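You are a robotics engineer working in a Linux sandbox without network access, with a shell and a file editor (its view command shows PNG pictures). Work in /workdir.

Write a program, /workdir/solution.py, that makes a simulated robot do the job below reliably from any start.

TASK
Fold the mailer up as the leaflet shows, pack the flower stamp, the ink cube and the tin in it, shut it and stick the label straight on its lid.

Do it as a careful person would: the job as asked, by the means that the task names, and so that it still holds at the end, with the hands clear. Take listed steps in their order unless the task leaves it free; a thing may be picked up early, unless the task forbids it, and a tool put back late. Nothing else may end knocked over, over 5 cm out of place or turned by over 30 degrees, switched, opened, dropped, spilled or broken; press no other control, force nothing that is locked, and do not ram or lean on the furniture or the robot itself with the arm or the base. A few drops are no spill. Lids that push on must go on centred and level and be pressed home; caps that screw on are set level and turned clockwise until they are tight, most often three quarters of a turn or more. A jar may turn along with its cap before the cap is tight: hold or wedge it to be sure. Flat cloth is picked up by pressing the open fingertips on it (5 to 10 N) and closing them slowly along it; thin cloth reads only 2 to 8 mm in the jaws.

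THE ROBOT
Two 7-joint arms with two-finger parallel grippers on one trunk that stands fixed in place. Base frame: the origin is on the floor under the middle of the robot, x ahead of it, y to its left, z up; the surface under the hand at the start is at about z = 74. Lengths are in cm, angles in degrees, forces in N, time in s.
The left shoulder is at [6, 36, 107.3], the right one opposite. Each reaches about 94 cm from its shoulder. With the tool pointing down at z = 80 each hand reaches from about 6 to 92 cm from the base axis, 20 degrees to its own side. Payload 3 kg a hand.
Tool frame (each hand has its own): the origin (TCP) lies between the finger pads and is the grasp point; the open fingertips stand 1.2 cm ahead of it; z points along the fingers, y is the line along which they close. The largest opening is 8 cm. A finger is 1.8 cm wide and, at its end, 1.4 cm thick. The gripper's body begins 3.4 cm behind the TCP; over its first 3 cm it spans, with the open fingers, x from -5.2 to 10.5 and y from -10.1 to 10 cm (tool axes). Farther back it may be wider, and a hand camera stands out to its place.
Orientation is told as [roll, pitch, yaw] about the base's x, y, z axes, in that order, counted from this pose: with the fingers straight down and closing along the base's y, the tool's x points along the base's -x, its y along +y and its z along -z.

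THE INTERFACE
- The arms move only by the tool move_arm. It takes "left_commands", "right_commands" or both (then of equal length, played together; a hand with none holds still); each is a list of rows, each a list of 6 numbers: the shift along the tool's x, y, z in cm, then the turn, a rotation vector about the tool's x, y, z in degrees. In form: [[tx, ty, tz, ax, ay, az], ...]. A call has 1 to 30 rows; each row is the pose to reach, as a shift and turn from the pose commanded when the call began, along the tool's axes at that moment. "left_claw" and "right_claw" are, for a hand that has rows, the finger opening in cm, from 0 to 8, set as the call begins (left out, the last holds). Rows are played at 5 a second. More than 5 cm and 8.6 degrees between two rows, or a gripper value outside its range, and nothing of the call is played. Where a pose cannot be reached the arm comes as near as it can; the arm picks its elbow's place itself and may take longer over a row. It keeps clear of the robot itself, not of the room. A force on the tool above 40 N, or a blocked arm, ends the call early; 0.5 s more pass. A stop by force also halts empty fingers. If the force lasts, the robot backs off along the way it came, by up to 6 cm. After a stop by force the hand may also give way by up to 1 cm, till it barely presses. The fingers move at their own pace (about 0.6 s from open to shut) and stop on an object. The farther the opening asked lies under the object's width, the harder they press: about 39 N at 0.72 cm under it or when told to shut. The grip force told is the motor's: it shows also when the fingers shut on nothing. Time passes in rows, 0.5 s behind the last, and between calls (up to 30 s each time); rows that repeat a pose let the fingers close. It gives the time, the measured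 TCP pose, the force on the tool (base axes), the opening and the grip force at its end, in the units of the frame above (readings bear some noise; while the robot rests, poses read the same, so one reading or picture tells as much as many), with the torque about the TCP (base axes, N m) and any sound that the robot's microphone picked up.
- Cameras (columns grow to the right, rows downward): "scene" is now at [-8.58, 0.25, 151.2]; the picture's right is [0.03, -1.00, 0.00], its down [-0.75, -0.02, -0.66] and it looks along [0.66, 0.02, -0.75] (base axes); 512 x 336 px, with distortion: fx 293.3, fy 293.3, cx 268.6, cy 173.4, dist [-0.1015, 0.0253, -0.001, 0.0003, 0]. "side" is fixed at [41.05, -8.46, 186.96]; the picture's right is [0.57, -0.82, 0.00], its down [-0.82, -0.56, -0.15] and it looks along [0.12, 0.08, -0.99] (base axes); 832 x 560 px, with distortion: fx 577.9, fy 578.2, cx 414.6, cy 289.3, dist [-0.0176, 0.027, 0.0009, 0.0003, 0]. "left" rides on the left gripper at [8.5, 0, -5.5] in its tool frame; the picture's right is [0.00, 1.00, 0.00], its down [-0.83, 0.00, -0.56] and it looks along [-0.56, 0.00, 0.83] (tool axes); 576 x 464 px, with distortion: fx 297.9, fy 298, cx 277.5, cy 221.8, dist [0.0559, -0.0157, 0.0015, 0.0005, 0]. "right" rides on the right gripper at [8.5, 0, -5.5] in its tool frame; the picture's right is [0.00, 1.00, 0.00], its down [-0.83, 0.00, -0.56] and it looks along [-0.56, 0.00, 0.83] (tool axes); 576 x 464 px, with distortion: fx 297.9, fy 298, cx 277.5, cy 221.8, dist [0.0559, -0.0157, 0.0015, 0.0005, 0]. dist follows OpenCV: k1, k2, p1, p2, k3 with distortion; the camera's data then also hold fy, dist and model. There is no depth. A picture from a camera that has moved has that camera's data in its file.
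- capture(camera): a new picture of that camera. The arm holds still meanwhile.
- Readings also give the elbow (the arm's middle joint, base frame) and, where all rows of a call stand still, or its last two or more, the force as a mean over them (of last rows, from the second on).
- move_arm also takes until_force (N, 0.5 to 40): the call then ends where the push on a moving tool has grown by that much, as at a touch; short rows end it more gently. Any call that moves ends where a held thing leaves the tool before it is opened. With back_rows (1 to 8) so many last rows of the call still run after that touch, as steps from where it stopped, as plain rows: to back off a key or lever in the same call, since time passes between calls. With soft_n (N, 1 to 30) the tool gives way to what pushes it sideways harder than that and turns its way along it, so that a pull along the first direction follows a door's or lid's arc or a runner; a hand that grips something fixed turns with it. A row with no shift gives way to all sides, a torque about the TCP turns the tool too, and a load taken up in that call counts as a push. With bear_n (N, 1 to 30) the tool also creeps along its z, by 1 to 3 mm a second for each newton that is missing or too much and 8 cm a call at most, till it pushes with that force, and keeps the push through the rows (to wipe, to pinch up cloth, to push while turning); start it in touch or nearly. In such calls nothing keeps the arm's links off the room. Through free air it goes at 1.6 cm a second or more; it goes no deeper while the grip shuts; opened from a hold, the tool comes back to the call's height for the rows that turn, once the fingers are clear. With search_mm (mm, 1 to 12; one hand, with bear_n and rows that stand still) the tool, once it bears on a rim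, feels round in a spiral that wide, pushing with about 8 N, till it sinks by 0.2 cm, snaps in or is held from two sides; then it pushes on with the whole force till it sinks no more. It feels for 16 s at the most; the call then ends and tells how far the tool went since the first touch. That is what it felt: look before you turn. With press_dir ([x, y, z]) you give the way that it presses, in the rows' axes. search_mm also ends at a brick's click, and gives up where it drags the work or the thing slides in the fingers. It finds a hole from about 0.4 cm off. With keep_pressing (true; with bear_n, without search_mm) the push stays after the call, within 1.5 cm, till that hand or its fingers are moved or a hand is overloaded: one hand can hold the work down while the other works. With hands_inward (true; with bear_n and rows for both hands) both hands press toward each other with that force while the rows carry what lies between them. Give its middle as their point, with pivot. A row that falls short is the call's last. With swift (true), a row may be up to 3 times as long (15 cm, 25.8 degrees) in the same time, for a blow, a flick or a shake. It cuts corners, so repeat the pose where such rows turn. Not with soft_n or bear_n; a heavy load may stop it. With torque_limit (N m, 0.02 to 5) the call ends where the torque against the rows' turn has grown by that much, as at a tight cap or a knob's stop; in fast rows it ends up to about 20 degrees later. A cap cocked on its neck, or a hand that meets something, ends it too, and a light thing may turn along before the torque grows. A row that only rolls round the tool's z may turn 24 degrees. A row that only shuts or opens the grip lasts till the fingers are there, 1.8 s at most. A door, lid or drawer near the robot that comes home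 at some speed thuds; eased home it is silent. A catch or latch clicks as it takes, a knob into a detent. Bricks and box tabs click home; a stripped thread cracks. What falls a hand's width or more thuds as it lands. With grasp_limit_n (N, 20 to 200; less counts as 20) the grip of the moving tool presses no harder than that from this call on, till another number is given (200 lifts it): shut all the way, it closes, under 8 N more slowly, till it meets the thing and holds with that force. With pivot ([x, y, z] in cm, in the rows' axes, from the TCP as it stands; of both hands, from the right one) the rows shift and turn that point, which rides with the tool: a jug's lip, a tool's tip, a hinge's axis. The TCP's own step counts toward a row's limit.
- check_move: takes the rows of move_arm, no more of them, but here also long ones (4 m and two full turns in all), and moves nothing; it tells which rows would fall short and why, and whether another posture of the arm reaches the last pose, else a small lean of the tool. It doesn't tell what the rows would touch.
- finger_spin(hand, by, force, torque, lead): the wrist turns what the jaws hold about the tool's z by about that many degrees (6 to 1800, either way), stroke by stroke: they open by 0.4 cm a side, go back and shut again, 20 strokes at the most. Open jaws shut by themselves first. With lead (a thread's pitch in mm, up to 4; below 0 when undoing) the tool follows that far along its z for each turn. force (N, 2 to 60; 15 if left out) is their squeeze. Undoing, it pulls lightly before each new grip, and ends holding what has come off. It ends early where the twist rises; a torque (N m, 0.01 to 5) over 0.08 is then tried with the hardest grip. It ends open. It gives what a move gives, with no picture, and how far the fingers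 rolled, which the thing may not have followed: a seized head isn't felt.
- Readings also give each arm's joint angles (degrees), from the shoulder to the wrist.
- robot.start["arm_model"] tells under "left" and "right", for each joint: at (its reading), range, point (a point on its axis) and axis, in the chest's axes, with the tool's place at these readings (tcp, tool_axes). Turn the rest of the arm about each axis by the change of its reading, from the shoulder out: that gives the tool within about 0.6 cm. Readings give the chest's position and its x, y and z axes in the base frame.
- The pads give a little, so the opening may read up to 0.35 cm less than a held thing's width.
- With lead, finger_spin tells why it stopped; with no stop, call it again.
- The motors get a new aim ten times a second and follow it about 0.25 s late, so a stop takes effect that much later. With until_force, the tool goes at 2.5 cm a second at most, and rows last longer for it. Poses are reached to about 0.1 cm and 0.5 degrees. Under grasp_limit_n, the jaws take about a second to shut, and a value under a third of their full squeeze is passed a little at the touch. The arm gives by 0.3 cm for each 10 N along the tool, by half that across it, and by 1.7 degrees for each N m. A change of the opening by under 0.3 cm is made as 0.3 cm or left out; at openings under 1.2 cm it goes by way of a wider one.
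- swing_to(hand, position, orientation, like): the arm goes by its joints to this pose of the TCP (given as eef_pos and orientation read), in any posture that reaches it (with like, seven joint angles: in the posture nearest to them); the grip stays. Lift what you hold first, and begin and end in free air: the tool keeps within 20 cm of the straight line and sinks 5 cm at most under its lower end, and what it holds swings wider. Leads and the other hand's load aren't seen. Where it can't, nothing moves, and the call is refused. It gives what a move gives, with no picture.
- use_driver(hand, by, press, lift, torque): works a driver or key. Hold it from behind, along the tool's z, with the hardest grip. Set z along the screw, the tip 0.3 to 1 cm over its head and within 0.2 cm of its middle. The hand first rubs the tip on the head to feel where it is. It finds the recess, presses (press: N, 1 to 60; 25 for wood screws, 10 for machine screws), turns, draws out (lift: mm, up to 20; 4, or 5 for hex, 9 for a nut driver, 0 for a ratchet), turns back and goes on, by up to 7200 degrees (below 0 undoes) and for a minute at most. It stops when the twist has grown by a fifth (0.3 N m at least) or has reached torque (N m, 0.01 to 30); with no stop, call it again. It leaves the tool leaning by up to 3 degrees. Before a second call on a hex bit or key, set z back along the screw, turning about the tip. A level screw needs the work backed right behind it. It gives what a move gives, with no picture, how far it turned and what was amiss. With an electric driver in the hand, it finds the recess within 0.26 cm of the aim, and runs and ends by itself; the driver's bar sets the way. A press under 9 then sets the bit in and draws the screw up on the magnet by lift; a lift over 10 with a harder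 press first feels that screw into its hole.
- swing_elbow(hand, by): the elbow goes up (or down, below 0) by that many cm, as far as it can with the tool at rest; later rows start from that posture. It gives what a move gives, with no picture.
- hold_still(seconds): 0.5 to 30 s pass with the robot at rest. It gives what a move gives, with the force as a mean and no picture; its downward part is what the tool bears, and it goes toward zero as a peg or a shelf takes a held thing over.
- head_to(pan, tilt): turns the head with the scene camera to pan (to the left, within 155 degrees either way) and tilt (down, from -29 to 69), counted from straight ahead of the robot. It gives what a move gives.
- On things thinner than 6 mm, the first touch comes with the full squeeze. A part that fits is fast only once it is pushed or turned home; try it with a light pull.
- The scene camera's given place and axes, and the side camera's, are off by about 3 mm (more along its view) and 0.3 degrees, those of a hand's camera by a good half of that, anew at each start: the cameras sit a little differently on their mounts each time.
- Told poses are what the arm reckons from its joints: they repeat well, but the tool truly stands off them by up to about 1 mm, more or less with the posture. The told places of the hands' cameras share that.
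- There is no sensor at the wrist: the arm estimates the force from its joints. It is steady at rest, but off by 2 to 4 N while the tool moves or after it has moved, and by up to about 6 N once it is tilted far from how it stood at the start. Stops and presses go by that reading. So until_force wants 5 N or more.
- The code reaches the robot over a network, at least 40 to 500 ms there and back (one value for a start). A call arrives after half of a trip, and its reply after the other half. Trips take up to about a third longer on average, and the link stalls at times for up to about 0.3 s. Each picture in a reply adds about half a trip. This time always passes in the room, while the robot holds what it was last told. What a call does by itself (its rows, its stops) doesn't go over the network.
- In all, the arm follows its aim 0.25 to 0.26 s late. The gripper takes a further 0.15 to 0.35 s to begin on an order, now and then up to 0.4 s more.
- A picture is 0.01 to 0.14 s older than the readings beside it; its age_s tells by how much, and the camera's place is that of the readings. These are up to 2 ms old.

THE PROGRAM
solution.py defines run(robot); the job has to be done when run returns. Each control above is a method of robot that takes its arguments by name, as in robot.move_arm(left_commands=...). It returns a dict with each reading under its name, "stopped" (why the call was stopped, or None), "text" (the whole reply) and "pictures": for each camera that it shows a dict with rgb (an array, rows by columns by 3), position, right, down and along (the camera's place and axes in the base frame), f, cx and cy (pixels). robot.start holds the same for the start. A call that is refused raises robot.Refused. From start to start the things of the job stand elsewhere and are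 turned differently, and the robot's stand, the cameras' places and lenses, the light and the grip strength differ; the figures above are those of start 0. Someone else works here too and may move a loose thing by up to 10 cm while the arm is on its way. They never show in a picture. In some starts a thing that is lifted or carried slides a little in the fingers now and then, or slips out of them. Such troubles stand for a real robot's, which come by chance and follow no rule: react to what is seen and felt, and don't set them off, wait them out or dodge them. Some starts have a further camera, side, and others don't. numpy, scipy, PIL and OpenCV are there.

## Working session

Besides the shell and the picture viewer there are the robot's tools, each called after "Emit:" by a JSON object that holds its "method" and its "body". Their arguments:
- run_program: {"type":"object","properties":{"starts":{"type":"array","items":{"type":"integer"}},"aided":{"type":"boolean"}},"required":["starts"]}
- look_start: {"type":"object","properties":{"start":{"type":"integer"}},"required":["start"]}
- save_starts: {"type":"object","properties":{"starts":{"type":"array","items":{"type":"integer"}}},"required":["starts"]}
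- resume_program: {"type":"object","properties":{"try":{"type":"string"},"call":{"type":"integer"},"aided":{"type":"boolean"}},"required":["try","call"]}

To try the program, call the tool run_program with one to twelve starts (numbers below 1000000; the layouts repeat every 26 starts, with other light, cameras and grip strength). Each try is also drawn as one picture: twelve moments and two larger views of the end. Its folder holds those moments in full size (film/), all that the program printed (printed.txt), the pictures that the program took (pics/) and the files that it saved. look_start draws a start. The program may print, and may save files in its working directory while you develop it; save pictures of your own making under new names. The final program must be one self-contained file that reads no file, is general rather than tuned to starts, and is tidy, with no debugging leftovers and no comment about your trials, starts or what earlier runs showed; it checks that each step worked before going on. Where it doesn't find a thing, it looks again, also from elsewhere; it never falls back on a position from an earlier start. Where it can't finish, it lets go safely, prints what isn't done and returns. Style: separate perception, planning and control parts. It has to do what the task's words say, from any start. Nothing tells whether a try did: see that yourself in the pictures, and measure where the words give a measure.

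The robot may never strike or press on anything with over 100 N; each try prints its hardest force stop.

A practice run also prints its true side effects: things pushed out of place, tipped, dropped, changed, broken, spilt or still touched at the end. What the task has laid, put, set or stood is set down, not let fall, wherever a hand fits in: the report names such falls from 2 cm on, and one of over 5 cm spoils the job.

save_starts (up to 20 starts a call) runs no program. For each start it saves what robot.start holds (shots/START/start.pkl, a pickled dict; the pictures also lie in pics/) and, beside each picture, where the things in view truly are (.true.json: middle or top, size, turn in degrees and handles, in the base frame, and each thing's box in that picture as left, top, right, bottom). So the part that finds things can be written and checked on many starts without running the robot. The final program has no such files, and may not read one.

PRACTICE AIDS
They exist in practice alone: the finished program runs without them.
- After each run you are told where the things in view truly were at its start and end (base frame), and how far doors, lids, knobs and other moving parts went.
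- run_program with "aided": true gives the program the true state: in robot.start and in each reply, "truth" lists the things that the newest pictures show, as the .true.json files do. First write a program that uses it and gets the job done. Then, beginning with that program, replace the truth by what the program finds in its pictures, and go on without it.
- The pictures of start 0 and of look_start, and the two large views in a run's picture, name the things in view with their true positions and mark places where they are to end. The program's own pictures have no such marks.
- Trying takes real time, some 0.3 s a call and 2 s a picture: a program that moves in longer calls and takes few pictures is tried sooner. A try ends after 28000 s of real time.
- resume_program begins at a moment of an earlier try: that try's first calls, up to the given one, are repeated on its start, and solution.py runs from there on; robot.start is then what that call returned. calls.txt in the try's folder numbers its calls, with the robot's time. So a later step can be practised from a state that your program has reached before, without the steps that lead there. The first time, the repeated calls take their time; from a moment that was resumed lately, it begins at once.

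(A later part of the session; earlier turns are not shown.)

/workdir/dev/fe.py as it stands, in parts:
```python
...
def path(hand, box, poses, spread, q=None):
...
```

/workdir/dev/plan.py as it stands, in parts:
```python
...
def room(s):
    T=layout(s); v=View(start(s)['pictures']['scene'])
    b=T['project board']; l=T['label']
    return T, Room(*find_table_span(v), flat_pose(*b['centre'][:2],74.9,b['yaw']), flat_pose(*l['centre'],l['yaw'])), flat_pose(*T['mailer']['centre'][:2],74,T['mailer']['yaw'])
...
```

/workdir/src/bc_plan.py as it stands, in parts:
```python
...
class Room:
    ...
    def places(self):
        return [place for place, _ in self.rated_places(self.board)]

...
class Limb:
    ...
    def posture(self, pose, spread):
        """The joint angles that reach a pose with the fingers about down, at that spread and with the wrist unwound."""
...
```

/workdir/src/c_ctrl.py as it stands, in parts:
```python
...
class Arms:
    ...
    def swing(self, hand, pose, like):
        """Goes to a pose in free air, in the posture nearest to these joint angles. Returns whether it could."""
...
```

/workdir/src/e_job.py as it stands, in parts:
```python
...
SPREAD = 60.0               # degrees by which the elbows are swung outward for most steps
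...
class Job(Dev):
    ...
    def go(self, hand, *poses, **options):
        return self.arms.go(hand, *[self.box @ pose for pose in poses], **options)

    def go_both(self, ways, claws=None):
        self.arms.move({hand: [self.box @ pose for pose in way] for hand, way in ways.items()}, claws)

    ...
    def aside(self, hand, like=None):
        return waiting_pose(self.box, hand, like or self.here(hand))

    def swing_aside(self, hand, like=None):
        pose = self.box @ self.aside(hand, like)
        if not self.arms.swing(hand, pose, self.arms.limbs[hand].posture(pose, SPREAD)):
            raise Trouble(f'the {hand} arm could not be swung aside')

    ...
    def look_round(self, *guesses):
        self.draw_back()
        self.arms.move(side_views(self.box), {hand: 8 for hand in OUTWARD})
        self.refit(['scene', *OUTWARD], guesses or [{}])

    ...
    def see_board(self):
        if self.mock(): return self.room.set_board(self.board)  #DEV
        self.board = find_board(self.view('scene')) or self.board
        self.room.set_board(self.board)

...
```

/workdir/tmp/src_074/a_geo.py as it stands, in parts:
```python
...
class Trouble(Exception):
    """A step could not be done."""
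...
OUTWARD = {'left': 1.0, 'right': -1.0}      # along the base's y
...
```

```bash
cd /workdir; cat src/bc_plan.py; cat tmp/mock1.txt | head -60; cat dev/runmock.py; cat dev/agg.py
```

```text
# ---------------------------------------------------------------------------
# Planning: where the work is done
# ---------------------------------------------------------------------------

BOARD_SHIFT = 3.8           # little enough to leave the board in its place
WORK_YAW = -90.0            # the front wall faces the robot
# Zones (x from, to, y from, to) in the blank's frame that the card or the hands need. The hands pass over
# the low board, but not over the feeder. The left half is folded at one place, the rest at a second.
BLANK_ZONES = [(-21.5, 21.5, -6, 6), (-14, 14, -12, 22), (-8, 8, 22, 29.5)]
FIRST_LOW_ZONES = BLANK_ZONES + [(-25.3, -21, -2, 6)]
FIRST_HIGH_ZONES = BLANK_ZONES + [(0, 23, -14, 10), (20, 28.3, -1.5, 3)]
SECOND_LOW_ZONES = [(-11, 22, -12, 12)]
SECOND_HIGH_ZONES = [(0, 26, -14, -4), (0, 34, -4, 2.5), (0, 32, 2.5, 12), (0, 19, 12, 16)]
PICKING_ZONES = [(-24.2, 0, -5, 17), (-19.6, 0, -16, 0)]      # a hand that picks here would touch the box
PACKING_ZONES = [(-14, 15, -7, 8)]


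def footprint(pose, size):
    ticks = np.linspace(-0.5, 0.5, 9)
    return (pose @ [(size[0] * a, size[1] * b, 0) for a in ticks for b in ticks])[:, :2]


def on_table(stand):
    return flat_pose(stand[0], stand[1], TABLE, stand[2])


def intrusion(zones, stands, points, margin=1.5):
    """For each stand (x, y, yaw) of the blank, how deep the points come into its zones."""
    stands = np.asarray(stands, float)
    dx, dy = (points[:, k] - stands[..., k, None] for k in (0, 1))
    cos, sin = np.cos(np.radians(stands[..., 2:])), np.sin(np.radians(stands[..., 2:]))
    x, y = cos * dx + sin * dy, cos * dy - sin * dx
    depths = [np.minimum(np.minimum(x - x0, x1 - x), np.minimum(y - y0, y1 - y)).max(axis=-1) for x0, x1, y0, y1 in zones]
    return np.maximum(np.max(depths, axis=0) + margin, 0)


class Room:
    """What stands round the mailer."""

    def __init__(self, edge, leaflet, board, label):
        self.edge, self.leaflet = edge, leaflet
        self.set_board(board)
        self.feeder = footprint(label @ Pose((0, FEEDER_BEHIND - 1, 0)), np.add(FEEDER_SIZE, (0, 2)))

    def set_board(self, board):
        self.board, self.items = footprint(board, BOARD_SIZE), footprint(board, (0, 17))

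    def make_room(self, box):
        """The shift of the board, if one is needed, that frees the blank at `box` and leaves most room for the work."""
        def cramped(shift):
            board = self.board + shift[:2]
            overlap = intrusion(BLANK_ZONES, (*box.p[:2], box.yaw), board, margin=0.3)
            return 20 * overlap + self.rated_places(board)[0][1] + 1.5 * shift.any() + max(self.edge - board[:, 0].min(), 0)

        return min([np.zeros(3)] + [turn(Z, a) @ Y * BOARD_SHIFT for a in range(-60, 61, 20)], key=cramped)

    def crowding(self, box):
        return sum(intrusion(BLANK_ZONES, (*box.p[:2], box.yaw), points, 1) ** 2 for points in (self.board, self.feeder))

    def places(self):
        return [place for place, _ in self.rated_places(self.board)]

    def rated_places(self, board):
        """The two places that leave the hands most room within their reach, each with how cramped it is."""
        grids = np.meshgrid(np.arange(38, 54, 0.5), np.arange(-20, 20, 0.5), (0, -6, -12))
        x, y, skew = (grid.ravel() for grid in grids)
        stands = np.column_stack([x, y, WORK_YAW + skew])

        def over(excess):
            return np.maximum(excess, 0) ** 2

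        first = (intrusion(FIRST_LOW_ZONES, stands, board) ** 2 + intrusion(FIRST_HIGH_ZONES, stands, self.feeder) ** 2
                 + 3 * over(41.5 + 0.6 * np.maximum(abs(y) - 8, 0) - x) + 3 * over(x - 49.5 + 0.6 * np.maximum(abs(y + 4) - 7, 0))
                 + 2 * over(self.edge + 7 - x) + over(x + 33 - self.leaflet) + 0.02 * (x - 46) ** 2 + 0.01 * (y + 3) ** 2 + 0.25 * abs(skew))
        second = (intrusion(SECOND_LOW_ZONES, stands, board) ** 2 + intrusion(SECOND_HIGH_ZONES, stands, self.feeder) ** 2
                  + 1.5 * over(34 - np.hypot(x - 11.5, abs(y) - 15)) + 3 * over(40 - x) + 3 * over(x - 50) + 2 * over(abs(y - 4) - 12.5)
                  + 2 * over(self.edge + 7.5 - x) + 0.03 * (x - 47) ** 2 + 0.01 * (y - 1) ** 2 + 0.4 * abs(skew))
        self.costs = first.min(), second.min()  #DEV
        return [(on_table(stands[cost.argmin()]), cost.min()) for cost in (first, second)]

    def crowds_hand(self, box, thing):
        """Whether a hand that picks this thing up would touch the box, which could be slid away from it."""
        point = thing.p[None, :2]
        cramped = intrusion(PICKING_ZONES, (*box.p[:2], box.yaw), point, margin=0) > 0.5
        return cramped and not self.packing_place(box, point).near(box, 1.5, 4)

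    def packing_place(self, box, things):
        """The place near `box` that leaves the hand room to pick things up at these points."""
        stands = np.array([(box.p[0] + dx, box.p[1] + dy, box.yaw) for dx in range(-4, 5) for dy in range(-14, 1)])
        x, y = stands[:, :2].T
        cost = (intrusion(PICKING_ZONES, stands, things, 1) ** 2 + 3 * intrusion(PACKING_ZONES, stands, self.feeder) ** 2
                + 3 * np.maximum(max(self.edge + 7, 44) - x, 0) ** 2 + 0.005 * ((x - box.p[0]) ** 2 + (y - box.p[1]) ** 2))
        return on_table(stands[cost.argmin()])

    def way(self, start, goal):
        """Poses by which the blank is drawn from start to goal without sweeping anything along."""
        a, b = vec(*start.p[:2], wrapped(start.yaw, goal.yaw)), vec(*goal.p[:2], goal.yaw)
        shifts = np.arange(-12, 12.1, 2)
        stops = np.array([(a + b) / 2 + (dx, dy, share * (b - a)[2])
                          for dx in shifts for dy in shifts for share in (-0.5, -0.25, 0, 0.25, 0.5)])[:, None]
        shares = np.linspace(0.125, 1, 8)[:, None]
        ways = np.concatenate([a + (stops - a) * shares, stops + (b - stops) * shares], axis=1)
        leaflet = np.column_stack([np.full(21, self.leaflet), np.linspace(-30, 30, 21)])
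        cost = sum(intrusion(BLANK_ZONES, ways, points) ** 2 for points in (self.board, self.feeder, leaflet)).sum(axis=1)
        cost += (np.maximum(max(self.edge + 7, 40) - ways[..., 0], 0) ** 2).sum(axis=1)
        cost += 0.01 * (((stops[:, 0] - (a + b) / 2) * (1, 1, 0.2)) ** 2).sum(axis=1)
        self.costs += (cost.min(),)  #DEV
        return [on_table(stand) for stand in ways[cost.argmin()]]


# ---------------------------------------------------------------------------
# Planning: the arms' postures
# ---------------------------------------------------------------------------

class Limb:
    """One arm's joints, as the robot tells them at the start."""

    def __init__(self, start, hand):
        self.hand, self.model = hand, start['arm_model'][hand]
        self.chest = Pose(start['chest position'], np.transpose(start['chest axes']))
        self.low, self.high = np.transpose(self.model['range'])

    def forward(self, joints):
        """The tool's pose, the elbow's height, and its spread: the degrees by which it is swung outward from its highest place."""
        model, link, points = self.model, self.chest, []
        for point, axis, angle in zip(np.array(model['point']), model['axis'], np.subtract(joints, model['at'])):
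            points.append(link @ point)
            link = link @ Pose().turned(point, axis, angle)
        elbow, along = points[3] - points[0], unit(points[4] - points[0])
        across = unit(np.cross(Z, along))
        spread = OUTWARD[self.hand] * heading((elbow @ np.cross(along, across), elbow @ across))
        return link @ Pose(model['tcp'], np.transpose(model['tool_axes'])), points[3][2], spread

    def solve(self, pose, like, wishes):
        """The joint angles, searched from `like`, that reach a pose and make wishes(joints, spread) small. Also the misfit left."""
        def misfit(change):
            reached, _, spread = self.forward(like + change)
            return [*reached.p - pose.p, *30 * (reached.R - pose.R).ravel(), *wishes(like + change, spread)]

        like = np.clip(like, self.low + 2, self.high - 2)
        fit = least_squares(misfit, np.zeros(7), bounds=(self.low + 1 - like, self.high - 1 - like), max_nfev=30)
        return like + fit.x, np.linalg.norm(fit.fun)

    def posture(self, pose, spread):
        """The joint angles that reach a pose with the fingers about down, at that spread and with the wrist unwound."""
        sign = OUTWARD[self.hand]
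        toward = -sign * heading(pose.p[:2] - SHOULDER[self.hand])
        roll = toward + sign * lean_and_yaw(pose.R, self.hand)[1] + spread / 2
        twist = 85 * np.sign(spread)
        plain = (toward - twist, abs(spread), twist, 140, -spread, 50, roll)
        return self.solve(pose, plain, lambda _, its_spread: [0.1 * (its_spread - spread)])[0]

    def easiest(self, pose, like):
        """The joint angles for a pose, and their strain: how far they are from `like`, and how near to their ends,
        to a stretched arm, to one so folded that the wrist meets the upper arm, or to one that lies across the chest."""
        def strains(joints, _):
            folded = 184 + 23 * min(np.sin(np.radians(joints[4])), 0)
            margins = np.array([*joints - self.low, *self.high - joints, joints[3] - 30, folded - joints[3], 2 * (72 - joints[0])])
            return [*0.04 * np.maximum(20 - margins, 0), *0.004 * (joints - like)]

        return self.solve(pose, like, strains)
0 (-125) t=861 wall held:l.FOLD -0.8
1 (-19) t=869 to pinch:r.feeder 0.1; pinched:r.feeder -0.3; on lid:l.speed -1.4; wall held:l.FOLD -2.9; before tuck:l.FOLD -1.0
2 (-80) t=855 wall held:l.FOLD -1.1; before tuck:l.FOLD 0.6
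3 (-177) t=859 placed:r.FOLD 0.5; placed:l.board 0.5; down:r.FOLD 0.6
4 (-95) t=864 placed:r.FOLD 0.4; down:r.FOLD 0.5; to deep front:r.FOLD 0.5; wall held:l.FOLD 0.1
5 (-13) t=853 placed:r.FOLD -0.5; down:r.FOLD -0.5; to deep front:r.FOLD -0.1; deep front:r.FOLD 0.0
6 (-91) t=856 on lid:l.speed -1.9; wall held:l.FOLD -3.0; wall held:l.j4 0.4; before tuck:l.FOLD -1.2
7 (-105) t=865 back ear back:l.FOLD -0.2; back ear back:l.j4 0.6; front ear back:l.FOLD 0.6; front ear back:l.speed -6.0; on lid:l.speed -1.3; wall held:l.FOLD -2.9; before tuck:l.FOLD -1.0
8 (-72) t=867 placed:r.FOLD -0.1; down:r.FOLD -0.1; to deep front:r.FOLD 0.3; deep front:r.FOLD 0.4; wall held:l.FOLD -0.1
9 (-64) t=896 front ear back:l.speed 0.5; on lid:l.speed -0.3; wall held:l.FOLD -3.2; wall held:l.j4 0.1; before tuck:l.FOLD -1.2
10 (-77) t=867 wall held:l.FOLD 0.2
11 (-127) t=888 placed:l.board 0.5; front ear back:l.speed 0.4; wall held:l.FOLD 0.6
12 (138) t=864 to pinch:r.j7 0.1; pinched:r.j7 0.0; on lid:l.speed -1.4; wall held:l.FOLD -2.6; before tuck:l.FOLD -0.8
13 (-105) t=874 to front:l.FOLD -0.3; 64:l.FOLD 0.0; front over:l.FOLD -0.8; back ear back:l.FOLD -0.3; back ear back:l.wind -0.5; back ear back:l.j4 0.4; at front ear:l.wind -0.5; wall held:l.FOLD -2.8; before tuck:l.FOLD -0.8
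14 (-59) t=867 wall held:l.FOLD -1.1; before tuck:l.FOLD 0.6
15 (-69) t=855 wall held:l.FOLD 0.1
16 (-102) t=904 to front:l.FOLD -0.4; 64:l.FOLD 0.0; front over:l.FOLD -0.8; back ear back:l.wind -0.3; at front ear:l.wind -0.3; on lid:l.FOLD 0.1; on lid:l.speed -2.8; wall held:l.FOLD -2.8; wall held:l.speed -11.3; wall held:l.reach -0.9; wall held:l.j4 0.2; wall held:l.j2 0.1; before tuck:l.FOLD -2.0; before tuck:l.j4 0.1; drawn:l.FOLD -0.1
17 (-147) t=872 wall held:l.FOLD 0.1
18 (-96) t=903 placed:r.FOLD 0.5; down:r.FOLD 0.4; front ear back:l.speed -4.0; on lid:l.speed -1.6; wall held:l.FOLD -3.1; wall held:l.j4 0.3; before tuck:l.FOLD -1.2
19 (-81) t=890 front over:r.FOLD 0.3; placed:r.FOLD 0.6; down:r.FOLD 0.4; away:r.feeder 0.3; back ear back:l.FOLD 0.5; front ear back:l.speed -3.1; on lid:l.speed -1.4; wall held:l.FOLD -1.7; before tuck:l.FOLD 0.0
20 (-26) t=866 front ear back:l.speed -4.8; on lid:l.speed -5.3; wall held:l.FOLD -2.5; before tuck:l.FOLD -0.6
21 (-116) t=873 front ear back:l.speed -0.1; on lid:l.speed -2.4; wall held:l.FOLD -2.2; before tuck:l.FOLD -0.4
22 (-118) t=885 
23 (-90) t=901 back ear back:l.wind -0.4; at front ear:l.wind -0.3; on lid:l.FOLD -0.1; on lid:l.speed -6.6; wall held:l.FOLD -3.0; wall held:l.speed -13.6; wall held:l.reach -4.4; wall held:l.j4 0.5; before tuck:l.FOLD -2.0; before tuck:l.j4 0.0; drawn:l.FOLD -0.4
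24 (-32) t=893 to front:r.feeder 0.3; 64:r.feeder 0.4; placed:r.FOLD -0.5; down:r.FOLD -0.3; to deep front:r.FOLD -0.5; deep front:r.FOLD -0.4; free:l.board 0.4; wall held:l.FOLD 0.6
25 (-84) t=852 wall held:l.FOLD -0.1
import sys, os, pickle; sys.path.insert(0, '/workdir/dev'); os.chdir('/workdir/tmp')
from mock import Mock
from multiprocessing import Pool
SRC = open('/workdir/solution.py').read().replace("open('log.txt', 'w')", "__import__('sys').stdout")
def one(n):
    g = {}; exec(SRC, g)
    m = Mock(n); g['run'](m); return n, f"{n} ({m.T['mailer']['yaw']:.0f}) t={m.t:.0f} " + m.summary(float(os.environ.get('LIM', 2))), m.segs
if __name__ == '__main__':
    R = Pool(2).map(one, [int(a) for a in sys.argv[1:]] or range(26), 1)
    if os.environ.get('OUT'): pickle.dump({n: g for n, _, g in R}, open(os.environ['OUT'], 'wb'))
    else:
        for r in R: print(r[1])
import sys,re,collections
A=collections.defaultdict(list)
for l in sys.stdin:
    m=re.match(r'(\d+) \((-?\d+)\) t=(\d+) ?(.*)',l)
    if not m: print(l[:250].rstrip()); continue
    for x in m.group(4).split(';'):
        if x.strip(): k,v=x.strip().rsplit(' ',1); A[k].append((float(v),m.group(1)))
pat=sys.argv[1] if len(sys.argv)>1 else ''
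for k,v in sorted(A.items(), key=lambda kv: min(kv[1])):
    if re.search(pat,k): print(f'{k} ({len(v)}):', ' '.join(f'{n}:{x}' for x,n in sorted(v)[:6]))
```

```bash
cd /workdir; for s in 16 19 23 7; do echo == $s; ls runs | grep 075 | head -0; done; ls runs | grep ^075; grep -h -E "refused" runs/075_*/log.txt | cut -c1-420
```

```text
== 16
== 19
== 23
== 7
075_start12
075_start16
075_start18
075_start19
075_start22
075_start23
075_start4
075_start7
075_start8
   refused Refused: it found no way there; nothing moved right [  51    8    6  141  -95   43 -128] [-75  58  99 140 -62  71  63] [38.53  3.   89.99] [ 48. -21.  96.]
   refused Refused: it found no way there; nothing moved left [  41  -10   -7  165 -126   34   62] [-110   58  101  142  -62   71   31] [39.53 17.5  89.99] [48.  45.5 96. ]
   refused Refused: it found no way there; nothing moved left [  52   -5   -9  159 -114   37   58] [-104   59  102  144  -61   71   39] [39.03 11.5  89.99] [48.  39.5 96. ]
   refused Refused: it found no way there; nothing moved left [  53   -2  -10  155 -137   30   77] [-98  59 102 144 -61  71  44] [39.56  7.79 89.97] [48.  35.5 96. ]
   refused Refused: it found no way there; nothing moved right [  43    6    2  144 -108   36 -126] [-83  58  98 139 -62  72  53] [44.03 -4.   89.99] [ 50.5 -28.   96. ]
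   refused Refused: it found no way there; nothing moved left [  43  -11   -7  165 -122   35   61] [-109   58  101  143  -62   71   32] [38.53 16.5  89.99] [48.  44.5 96. ]
   refused Refused: it found no way there; nothing moved right [  46    5    9  146  -84   51 -136] [-88  59 101 143 -62  71  54] [39.56 -4.21 89.97] [ 48.  -28.5  96. ]
```

```bash
cd /workdir; grep -n -A42 "def fold_tuck" tmp/src_074/e_job.py | head -120; grep -n -A22 "def shut_lid" tmp/src_074/e_job.py; cat dev/mock.py
```

```text
685:    def fold_tuck(self):
686-        """Tilts the upright lid and folds its tuck flap."""
687-        tilt, onto_edge, crease, lower = tuck_ways('left')
688-        start = tilt[0]
689-        self.trace('to lid', 'left')  #DEV
690-        self.from_aside('left', start.shifted(vec(-14, -3, 5)), start.shifted(5 * Z), start, claw=0)
691-        self.go('left', *tilt[1:])
692-        self.trace('lid 27', 'left')  #DEV
693-        self.go('left', *onto_edge, step=0.3, swing=2)
694-        self.trace('on edge', 'left')  #DEV
695-        self.go('left', *crease, step=0.5, swing=3)
696-        self.trace('creased', 'left')  #DEV
697-        self.go('left', *lower[:5], step=0.6, swing=5)
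698-        self.trace('lid 46', 'left')  #DEV
699-
700-    def refold_tuck(self):
701-        """Pushes in a tuck flap that sticks out from the half shut lid, which raises the lid again."""
702-        start = before_tuck('left', self.angles['lid'], self.angles['tuck'])
703-        self.from_aside('left', start.shifted(vec(-3, 0, 7)), start, claw=0)
704-        self.trace('before tuck', 'left')  #DEV
705-        self.go('left', tuck_ways('left')[-1][4], step=0.5)
706-        self.trace('refolded', 'left')  #DEV
707-
708-    def lower_lid(self):
709-        for pose in tuck_ways('left')[-1][5:]:          # the flap follows the finger a little late
710-            if getattr(self, 'spoil', 0): pose = pose.shifted(-1.0 * Y)  #DEV
711-            self.go('left', pose, step=0.5)
712-            self.trace('lower', 'left')  #DEV
713-        self.spoil = 0  #DEV
714-
715-    def press_lid(self):
716-        """Moves the hand that held the side wall onto the lid and presses it home, while the other lets go of the tuck flap."""
717-        arms, held, tucking = self.arms, self.here('right'), self.here('left')
718-        self.go('right', held.shifted(vec(0.3, 0, 1.1)), held.shifted(vec(2.5, 0, 1.7)), step=1)
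719-        self.go('right', held.shifted(vec(2.5, 2, 6.7)), on_lid('right', 66).shifted(3.5 * Z), on_lid('right', 66), step=2)
720-        if self.go('right', on_lid('right', 74), step=0.5, until_force=15):
721-            raise Trouble('the tuck flap stands on the front wall')
722-        self.trace('on lid', 'right')  #DEV
723-        self.go('left', tucking.shifted(-1.5 * Y), tool(tucking.p + vec(-2, -2.7, 1), -X, (0, 8)), step=0.7)
724-        self.go('right', *[on_lid('right', angle) for angle in steps(74, 86, 2)])
725-        self.trace('lid 86', 'right')  #DEV
726-        arms.bear('right', 12, 10)
727-        arms.hold_down('right', 12)
733:    def shut_lid(self):
734-        def attempt():
735-            self.hold_wall('right')
736-            self.fold_tuck() if self.angles.get('lid', 0) < 30 else self.refold_tuck()
737-            self.lower_lid()
738-            self.press_lid()
739-
740-        def shut():
741-            self.angles['back'] = 90
742-            self.look_round(*[{'lid': a, 'tuck': b} for a, b in ((90, 90), (68, 105), (45, 55), (5, 5))])
743-            return self.angles['lid'] > 80
744-
745-        self.persist('the lid does not stay shut', attempt, shut)
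746-
747-    # --- The label
748-
749-    def see_label(self):
750-        """Looks at the label on its feeder from close by."""
751-        for height, slant in ((14, 15), (22, 25), (18, 5)):
752-            self.arms.go('right', looking(self.label.p, vec(-0.5, -1, 0), height, slant))
753-            self.arms.set_elbow('right', 0)
754-            if self.mock(): return self.true_item('label')  #DEV
755-            label = find_label(self.view('right'), self.label)
"""kinematic stand-in for the robot: reach, arm against arm, hands against the room"""
import sys, os, numpy as np
sys.path.insert(0, '/workdir/dev')
from layouts import layout
from chk import Kin, hand_world, _S, cKDTree, Rot, poly_dist
import pickle
D = np.diag([-1., 1, -1])
def boxdist(P, t, top):
    a = np.radians(t['yaw']); q = (P[:, :2] - t['centre'][:2]) @ np.array([[np.cos(a), -np.sin(a)], [np.sin(a), np.cos(a)]])
    d = np.column_stack([np.abs(q) - np.array(t['size'][:2]) / 2, P[:, 2] - top])
    return np.linalg.norm(np.maximum(d, 0), axis=1) + np.minimum(d.max(1), 0)
class Mock:
    class Refused(Exception): pass
    def __init__(s, n):
        s.start = pickle.load(open(f'/workdir/shots/{n}/start.pkl', 'rb')); s.T = layout(n); s.t = 0; s.tag = ''; s.worst = {}; s.panels = None
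        s.K = {h: Kin(s.start['arm_model'][h]) for h in ('left', 'right')}; s.q = {h: s.K[h].at.copy() for h in s.K}
        s.P = {h: (np.array(s.start[h + '_eef_pos']), Rot.from_euler('xyz', s.start[h + '_orientation'], degrees=True).as_matrix() @ D) for h in s.K}
        s.w = {h: 8.0 for h in s.K}; s.cache = {}; s.segs = {}
    def mark(s, tag, hand):
        s.tag = tag
        if os.environ.get('Q') and hand: print(f'{s.t:.0f} {tag} {hand[0]}', np.int32(s.q[hand]), f'tilt {s.K[hand].tilt(s.q[hand]):.0f}')
    seg = None
    def segment(s, hand, spread):
        f = sys._getframe(2)
        if f.f_code.co_name == 'from_aside': f = f.f_back
        name = f.f_code.co_name
        if name == 'lift_front': name += '.w' if hand == f.f_locals['worker'] else '.h'
        if name == 'crease_ears' and spread == 0: name += '.front'
        if name == 'take_front': name += str(f.f_locals['lean'])
        s.seg = {**(s.seg or {}), hand[0]: name + '.' + hand[0]}
        return float(os.environ.get('TILT', spread)) if spread else 0
    def note(s, what, v):
        k = (s.tag, what)
        if os.environ.get('WHY') and os.environ['WHY'] in what and v < s.worst.get(k, 1e9) and getattr(s, 'job', None) and s.job.box is not None:
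            h = 'left' if what[0] == 'l' else 'right'; p, R = s.P[h]; f = sys._getframe(); names = []
            while f: names.append(f.f_code.co_name); f = f.f_back
            names = [n for n in names[3:] if n not in ('move_arm', '_play', 'move', 'go', 'shift')][:2]
            s.why = {**getattr(s, 'why', {}), k: (v, f"{names} box{s.job.box.p[:2].round(0)} p{(s.job.box.inverse() @ p).round(0)} lean{np.degrees(np.arcsin(-s.job.box.R.T @ R[:, 2]))[:2].round(0)} q{np.int32(s.q[h])}")}
        s.worst[k] = min(s.worst.get(k, 1e9), v)
        if s.seg and (what[1] == '.' or what in ('arms', 'hands')):
            k = (s.seg.get(what[0], '-'), what[2:]) if what[1] == '.' else (s.seg.get('l', '') + '+' + s.seg.get('r', ''), what)
            s.segs[k] = min(s.segs.get(k, (1e9, '')), (v, s.tag))
    def read(s, **kw):
        r = dict(t=round(s.t, 1), text='t:', stopped=None, pictures={}); r.update(kw)
        for h, (p, R) in s.P.items():
            r.update({h + '_eef_pos': p.tolist(), h + '_orientation': Rot.from_matrix(R @ D).as_euler('xyz', degrees=True).tolist(), h + '_gripper_width': max(s.w[h], 0.16), h + '_wrist_force': [0, 0, 0], h + '_torque': [0, 0, 0], h + '_finger_force': 25, h + '_joint angles': s.q[h].tolist()})
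        return r
    def check(s, moved):
        for h in s.K:
            if h in moved or h not in s.cache:
                q0 = s.q[h]; s.q[h], e = s.K[h].track(*s.P[h], q0); s.note(h[0] + '.flip', 3 + s.q[h][5] / 5); s.note(h[0] + '.FOLD', (min(172, 184 + 23 * min(np.sin(np.radians(s.q[h][4])), 0)) - s.q[h][3]) / 4); s.note(h[0] + '.wind', s.q[h][5] / 15 if abs(s.q[h][4]) > 40 else 9); s.note(h[0] + '.speed', (28 - abs(s.q[h] - q0).max()) / 4)
                s.note(h[0] + '.reach', -e + 3 if e > 0.3 else 9); m = np.minimum(s.q[h] - s.K[h].rng[:, 0], s.K[h].rng[:, 1] - s.q[h]); s.note(f'{h[0]}.j{m.argmin() + 1}', m.min() / 2)
                parts = hand_world(*s.P[h], round(s.w[h] * 2) / 2); A = np.vstack([v[::3] for v in parts.values()]); S = s.K[h].spheres(s.q[h]); s.cache[h] = (A, S, cKDTree(A))
                B = np.vstack([v for k, v in parts.items() if k != 'finger']); s.note(h[0] + '.table', B[:, 2].min() - 74 + 1); s.note(h[0] + '.tip', (parts['finger'][:, 2].min() - 74) * 10 + 3)
                for n, top in (('label feeder', 81.6), ('project board', 76.7)):
                    if n in s.T: s.note(h[0] + '.' + n.split()[1], min(boxdist(A, s.T[n], top).min(), (boxdist(S[:, :3], s.T[n], top) - S[:, 3]).min()))
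        j = getattr(s, 'job', None)
        if j and j.box is not None and os.environ.get('PANELS') and j.angles.get('back', 0) > 70:
            key = (j.box.p.tobytes(), repr(j.angles))
            if s.panels is None or s.panels[0] != key:
                pts = []
                for o in s.outlines(j.box, j.angles):
                    for a, b in zip(o, np.roll(o, -1, 0)): pts += [np.linspace(a + (b - a) * t, o.mean(0), 14) for t in np.linspace(0, 1, int(np.linalg.norm(b - a) / 0.5) + 2)]
                s.panels = (key, cKDTree(np.vstack(pts)))
            for h in moved:
                parts = hand_world(*s.P[h], round(s.w[h] * 2) / 2); S = s.cache[h][1]
                s.note(h[0] + '.CARD', min(s.panels[1].query(np.vstack([v for k, v in parts.items() if k != 'finger']), distance_upper_bound=2)[0].min(), (s.panels[1].query(S[:, :3])[0] - S[:, 3]).min() + 1))
        (A, S, TA), (B, U, TB) = s.cache['left'], s.cache['right']
        s.note('arms', min((np.linalg.norm(S[:, None, :3] - U[None, :, :3], axis=2) - S[:, None, 3] - U[None, :, 3]).min(), (TA.query(U[:, :3])[0] - U[:, 3]).min(), (TB.query(S[:, :3])[0] - S[:, 3]).min()))
        s.note('hands', TA.query(B, distance_upper_bound=4)[0].min() + 1)
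    def move_arm(s, until_force=None, **kw):
        rows = {h: kw[h + '_commands'] for h in s.K if h + '_commands' in kw}; P0 = dict(s.P)
        for h in rows: s.w[h] = kw.get(h + '_claw', s.w[h])
        for n in ('tin', 'ink cube', 'flower stamp'):
            for h in rows:
                if kw.get(h + '_claw') == 0 and np.linalg.norm(s.P[h][0] - s.T[n]['centre']) < 1.6: s.w[h] = s.T[n]['size'][0]
        if kw.get('bear_n') == 9 and 'left' in rows:
            d = P0['left'][1] @ np.array(rows['left'][-1][:3])
            for n in ('project board', 'tin', 'ink cube', 'flower stamp'): s.T[n]['centre'] = list(np.add(s.T[n]['centre'], d))
        for k in range(len(next(iter(rows.values())))):
            for h in rows:
                r = np.array(rows[h][k]); p, R = P0[h]; new = (p + R @ r[:3], R @ Rot.from_rotvec(r[3:], degrees=True).as_matrix())
                assert np.linalg.norm(new[0] - s.P[h][0]) <= 5 and np.degrees(Rot.from_matrix(new[1].T @ s.P[h][1]).magnitude()) <= 8.6, (s.tag, 'row too long')
                s.P[h] = new; low = hand_world(*new, round(s.w[h] * 2) / 2)['finger'][:, 2].min()
                if until_force and low < 74.05:
                    s.P[h] = (new[0] + [0, 0, 74.05 - low], new[1]); s.check(rows); s.t += 1
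                    return s.read(stopped='touch', text='t: as was asked')
            s.t += 0.2; s.check(rows)
        s.t += 0.7
        return s.read(stopped='touch', text='t: as was asked') if until_force and until_force < 9 else s.read()
    def swing_to(s, hand, position, orientation, like):
        s.P[hand] = (np.array(position), Rot.from_euler('xyz', orientation, degrees=True).as_matrix() @ D); q = np.array(like, float)
        s.note(hand[0] + '.SWING', 0 if s.P[hand][0][2] < 94 and 'label' not in s.seg.get('r') else 9); s.q[hand], e = s.K[hand].track(*s.P[hand], q); s.q[hand], e = s.K[hand].track(*s.P[hand], s.q[hand]); s.t += 4; s.check([hand])
        return s.read()
    def swing_elbow(s, hand, by):
        K = s.K[hand]; goal = K.fk(s.q[hand])[2][3][2] + by
        for _ in range(200):
            p0, R0, pts, axs = K.fk(s.q[hand]); n = np.linalg.svd(np.vstack([np.cross(axs, p0 - pts).T, 30 * axs.T]))[2][-1]
            best = min((K.track(*s.P[hand], s.q[hand] + d * n)[0] for d in (3, -3)), key=lambda q: abs(K.fk(q)[2][3][2] - goal))
            if abs(K.fk(best)[2][3][2] - goal) > abs(pts[3][2] - goal) - 0.003: break
            s.q[hand] = best
        s.t += 3; s.check([hand])
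        return s.read()
    def hold_still(s, seconds): s.t += seconds + 0.2; return s.read()
    def summary(s, lim=2.0):
        if os.environ.get('WHY'): return ''.join(f'\n   {t}:{w} {v:.1f} {x}' for (t, w), (v, x) in s.why.items() if v < lim)
        return '; '.join(f'{t}:{w} {v:.1f}' for (t, w), v in s.worst.items() if v < lim and 'tip' not in w and not ('board' in w and (t in ('hover', 'gripped', '') or 'board slid' in t)) and not ('feeder' in w and t in ('swung', 'at label') and v > 0.5))
```

```bash
cd /workdir; cat src/d_truth.py; cat L2
```

```text
NAMES = {'front wall': 'front', 'back wall': 'back', 'lid': 'lid', 'tuck flap': 'tuck'}
for _h in ('left', 'right'):
    for _a, _b in (('outer wall', 'outer'), ('wall top', 'top'), ('inner wall', 'inner'), ('front ear', 'front ear'), ('back ear', 'back ear'), ('lid wing', 'wing')): NAMES[f'{_h} {_a}'] = f'{_h} {_b}'
def things(r):
    t = r.get('truth') or []
    if isinstance(t, dict): t = t['things']
    return {x['name']: x for x in t}
def short(n): return {'front': 'F', 'back': 'B'}.get(n) or (n if ' ' not in n else n[0].upper() + ''.join(w[0] for w in n.split()[1:]))
class Dev:
    seen = {}
    def mock(self): return type(self.arms.robot).__name__ in ('Mock', 'Rec')
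    def true_box(self):
        m = self.arms.robot.T['mailer'] if self.mock() else things(self.arms.reading)['mailer']
        return flat_pose(*m['centre'][:2], 74, m['yaw'])
    def true_item(self, name):
        if not self.mock():
            for t in (things(self.arms.robot.start), things(self.arms.reading)): self.known = {**getattr(self, 'known', {}), **t}
        t = self.arms.robot.T[name] if self.mock() else self.known[name]
        return flat_pose(*t['centre'][:2], t['centre'][2] if name == 'label' else t.get('foot_top_z', (0, 74.9))[1], t['yaw'])
    def true_angles(self):
        for n, t in things(self.arms.reading).items():
            if n[7:] in NAMES: self.seen[NAMES[n[7:]]] = t['now']
        return self.seen
    def trace(self, tag, hand=None):
        if self.mock(): self.arms.robot.mark(tag, hand); return
        r = self.arms.reading; T = things(r); m = T.get('mailer'); self.true_angles()
        guess = ''
        for n, k, sg in (('front wall', 'front ear', -1), ('back wall', 'back ear', 1)):
            for h in ('right', 'left'):
                e = T.get(f'mailer {h} {k}')
                if m and e and 'mailer ' + n not in T and abs(e['now']) < 4:
                    q = flat_pose(*m['centre'], m['yaw']).inverse() @ e['centre']; guess += f" {n[0]}~{np.degrees(np.arctan2(q[2], sg * q[1] - DEPTH)):.0f}"; break
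        if m and T.get('mailer tuck flap', {}).get('now', 0) > 15:
            P = flat_pose(*m['centre'][:2], 74, m['yaw']).inverse(); guess += ' tk' + str((P @ T['mailer tuck flap']['centre'])[1:]) + (f" tip{(P @ (self.arms.pose(hand) @ vec(0, -SIDE[hand] * THICK, TIP)))[1:]}" if hand else '')
        if getattr(self, 'items', 0): guess = ' '.join(f"{n[:3]}{(self.box.inverse() @ T[n]['centre']).round(1)}/{T[n]['tilt']}/{wrapped(T[n]['yaw'] - self.box.yaw):.0f}" for n in ('tin', 'ink cube', 'flower stamp', 'label') if n in T and n in self.items); m = None; T = {}
        print(f"{r['t']:.0f} {tag}:{guess}", m and f"({m['centre'][0]},{m['centre'][1]},{m['centre'][2] - 74:.1f} {m['yaw']:.0f} {m['tilt']})", ' '.join(f"{short(v)}={T['mailer ' + k]['now']:.0f}" for k, v in NAMES.items() if 'mailer ' + k in T and abs(T['mailer ' + k]['now']) > 1.5),
              *([] if hand is None else [f"| {hand[0]} p={(self.box.inverse() @ self.arms.pose(hand)).p} F={(self.box.R.T @ self.arms.force(hand)).round(1)} w={self.arms.opening(hand)}" + (f" H={self.arms.force(OTHER[hand])[2]:.0f}" if abs(self.arms.force(OTHER[hand])[2]) > 4 else '') + f" q={np.array(r[hand + '_joint angles']).astype(int)}"]))
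    def report(self):
        print('   TROUBLE', [l.strip().split(', in ')[-1] if 'line' in l else l for l in traceback.format_exc().split('\n') if 'line' in l or 'Error' in l or 'Trouble:' in l], [np.int32(self.arms.reading[k + "_joint angles"]).tolist() for k in ("left", "right")])
    shots = 0
    def keep(self, cam):
        r = self.arms.shot; self.shots += 1
        pickle.dump(dict(pic=r['pictures'][cam], truth=r.get('truth'), box=self.box and (self.box.p, self.box.R), angles=dict(self.angles), true_angles=dict(self.seen), correction=(self.correction.p, self.correction.R)), open(f'v{self.shots:02d}_{cam}.pkl', 'wb'))
    def pretend(self):
        self.box = self.true_box(); self.label = self.true_item('label'); self.board = self.true_item('project board')
        self.room = Room(*find_table_span(View(self.arms.robot.start['pictures']['scene'])), self.board, self.label) if 'scene' in self.arms.robot.start.get('pictures', {}) else None
    def compare(self, free=()):
        T = things(self.arms.shot)
        if 'mailer' not in T: return print('   look', self.shots, self.box.p[:2], f'{self.box.yaw:.1f}', {short(n): round(self.angles[n]) for n in free})
        m = T['mailer']; true = flat_pose(*m['centre'][:2], 74, m['yaw']); e = true.inverse() @ self.box
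        for n, t in T.items():
            if n[7:] in NAMES: self.seen[NAMES[n[7:]]] = t['now']
        print('   look', self.shots, 'err', e.p[:2], f'{e.yaw:.1f}', ' '.join(f"{short(n)}={self.angles[n]:.0f}/{self.seen.get(n, -99):.0f}" for n in free))
        if np.linalg.norm(e.p) > 0.45 or abs(e.yaw) > 2: print('   BAD LOOK')
    def compare_item(self, name, item):
        t = things(self.arms.shot).get(name)
        print('   see', self.shots, name, item and (t and ((item.p[:2] - t['centre'][:2]), round(wrapped(item.yaw - t['yaw'], 0, 90), 1)) or item.p), '' if item else t)
    def snap(self, cam, name):
        if self.mock(): return
        self.arms.picture(cam); self.keep(cam); print('   snap', self.shots, name)
    def save(self, stage):
        if self.room is None: return
        f = lambda P: [*P.p.round(3).tolist(), *Rotation.from_matrix(P.R).as_rotvec().round(6).tolist()]
        open('states.txt', 'a').write(repr((self.arms.calls, stage[:30], dict(box=f(self.box), board=f(self.board), label=f(self.label), correction=f(self.correction), span=(float(self.room.edge), float(self.room.leaflet)), angles={k: round(float(v), 1) for k, v in self.angles.items()}, pressing=self.arms.pressing))) + '\n')
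    def restore(self, calls, state):
        g = lambda v: Pose(v[:3], Rotation.from_rotvec(v[3:]).as_matrix())
        self.box, self.board, self.label, self.correction = (g(state[k]) for k in ('box', 'board', 'label', 'correction'))
        self.room = Room(*state['span'], self.board, self.label); self.angles = state['angles']; self.arms.pressing = state['pressing']; self.arms.calls = calls
    def verbose(self, chunk=30):
        self.arms.chunk = chunk; self.arms.hook = chunk and (lambda hand: self.trace(f'  c{self.arms.calls}', hand))
#!/bin/bash
# L2 run start [from-pattern]
sed -n "/${3:-==}/,\$p" runs/$1_start$2/log.txt | sed -E 's/ (Ro|Rt|Ri|Rfe|Rbe|Lfe|Lbe|Lo|Lt|Li|F|B)=(89|90|91)//g' | cut -c1-${W:-200}
```

```bash
cd /workdir; python3 - <<'E'
import sys; sys.path.insert(0,'dev'); from sub import sub
sub('e_job', '''    def swing_aside(self, hand, like=None):
        pose = self.box @ self.aside(hand, like)
        if not self.arms.swing(hand, pose, self.arms.limbs[hand].posture(pose, SPREAD)):
            raise Trouble(f'the {hand} arm could not be swung aside')
''', '''    def swing_aside(self, hand, like=None):
        """Takes a hand aside by its joints or, if no way is found for that, by rows."""
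        arms, pose = self.arms, self.box @ self.aside(hand, like)
        if not any(arms.swing(hand, pose, arms.limbs[hand].posture(pose, spread)) for spread in (SPREAD, 0, SPREAD / 2)):
            self.go(hand, self.aside(hand))
''')
E
./build all; sed -n 727,732p tmp/src_074/e_job.py; time OMP_NUM_THREADS=1 WHY=l.speed LIM=0.6 python3 dev/runmock.py 23 20 16 6 | cut -c1-220
```

```text
        arms.hold_down('right', 12)
        self.go_aside('left', tool(self.here('left').p + vec(-3, 2, 5), -X, (0, 8)))
        self.trace('lid pressed', 'right')  #DEV
        self.let_go('right')
        self.trace('shut', 'right')  #DEV

23 (-90) t=909 
20 (-26) t=873 
   front ear back:l.speed -4.8 ['go_aside', 'crease_ears'] box[43. -1.] p[-14.  -4.  14.] lean[-10.  -2.] q[-41 -15  82 156  52  26  12]
16 (-102) t=908 
6 (-91) t=857 /workdir/dev/mock.py:38: RuntimeWarning: invalid value encountered in arcsin
  s.why = {**getattr(s, 'why', {}), k: (v, f"{names} box{s.job.box.p[:2].round(0)} p{(s.job.box.inverse() @ p).round(0)} lean{np.degrees(np.arcsin(-s.job.box.R.T @ R[:, 2]))[:2].round(0)} q{np.int32(s.q[h])}")}
/workdir/dev/mock.py:38: RuntimeWarning: invalid value encountered in arcsin
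  s.why = {**getattr(s, 'why', {}), k: (v, f"{names} box{s.job.box.p[:2].round(0)} p{(s.job.box.inverse() @ p).round(0)} lean{np.degrees(np.arcsin(-s.job.box.R.T @ R[:, 2]))[:2].round(0)} q{np.int32(s.q[h])}")}

real	0m23.510s
user	0m43.930s
sys	0m2.010s
```

```bash
cd /workdir; cat > dev/mocklid.sh <<'E'
#!/bin/bash
# lid steps only, in the mock
./build survey "!job.see_board(); job.box=job.room.places()[1]; job.angles.update(back=90,front=88); job.go_both({h:[job.aside(h)] for h in OUTWARD})" "!job.look_round({})" "$@"
E
chmod +x dev/mocklid.sh; dev/mocklid.sh shut_lid; OMP_NUM_THREADS=1 LIM=0.6 python3 dev/runmock.py | python3 dev/agg.py; echo; dev/mocklid.sh '!job.angles.update(lid=50,tuck=52)' shut_lid;  OMP_NUM_THREADS=1 LIM=0.6 python3 dev/runmock.py | python3 dev/agg.py;  OMP_NUM_THREADS=1 WHY=l.FOLD LIM=0.6 python3 dev/runmock.py 23 6 2>/dev/null| cut -c1-220
```

```text
on lid:l.FOLD (2): 23:-0.1 16:0.1

on lid:l.speed (7): 16:-5.6 23:-5.2 19:-3.7 12:-2.4 21:-1.3 18:0.2
wall held:l.speed (2): 16:-5.5 23:-5.4
wall held:l.reach (2): 16:-3.7 23:-3.6
wall held:l.FOLD (21): 16:-3.1 23:-3.1 18:-3.0 9:-3.0 6:-2.8 1:-2.7
before tuck:l.FOLD (14): 23:-2.3 16:-2.1 18:-1.5 9:-1.5 6:-1.3 1:-1.2
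before tuck:l.j4 (2): 23:0.1 16:0.3
wall held:l.j4 (4): 23:0.2 16:0.3 18:0.5 9:0.5
23 (-90) t=80 
   wall held:l.FOLD -3.1 ['from_aside', 'refold_tuck'] box[44. 16.] p[ -8. -12.  20.] lean[  0. -26.] q[-88  68 103 173 -94  71   0]
   before tuck:l.FOLD -2.3 ['refold_tuck', 'attempt'] box[44. 16.] p[ -3. -11.  15.] lean[  0. -48.] q[-117   19  150  173 -120   37   55]
6 (-91) t=80 
   wall held:l.FOLD -2.8 ['from_aside', 'refold_tuck'] box[46. 10.] p[ -8. -12.  20.] lean[  0. -26.] q[-101   44  128  172  -82   45    4]
   before tuck:l.FOLD -1.3 ['refold_tuck', 'attempt'] box[46. 10.] p[ -3. -11.  15.] lean[  0. -48.] q[ -86   17  130  168 -111   46   52]
```

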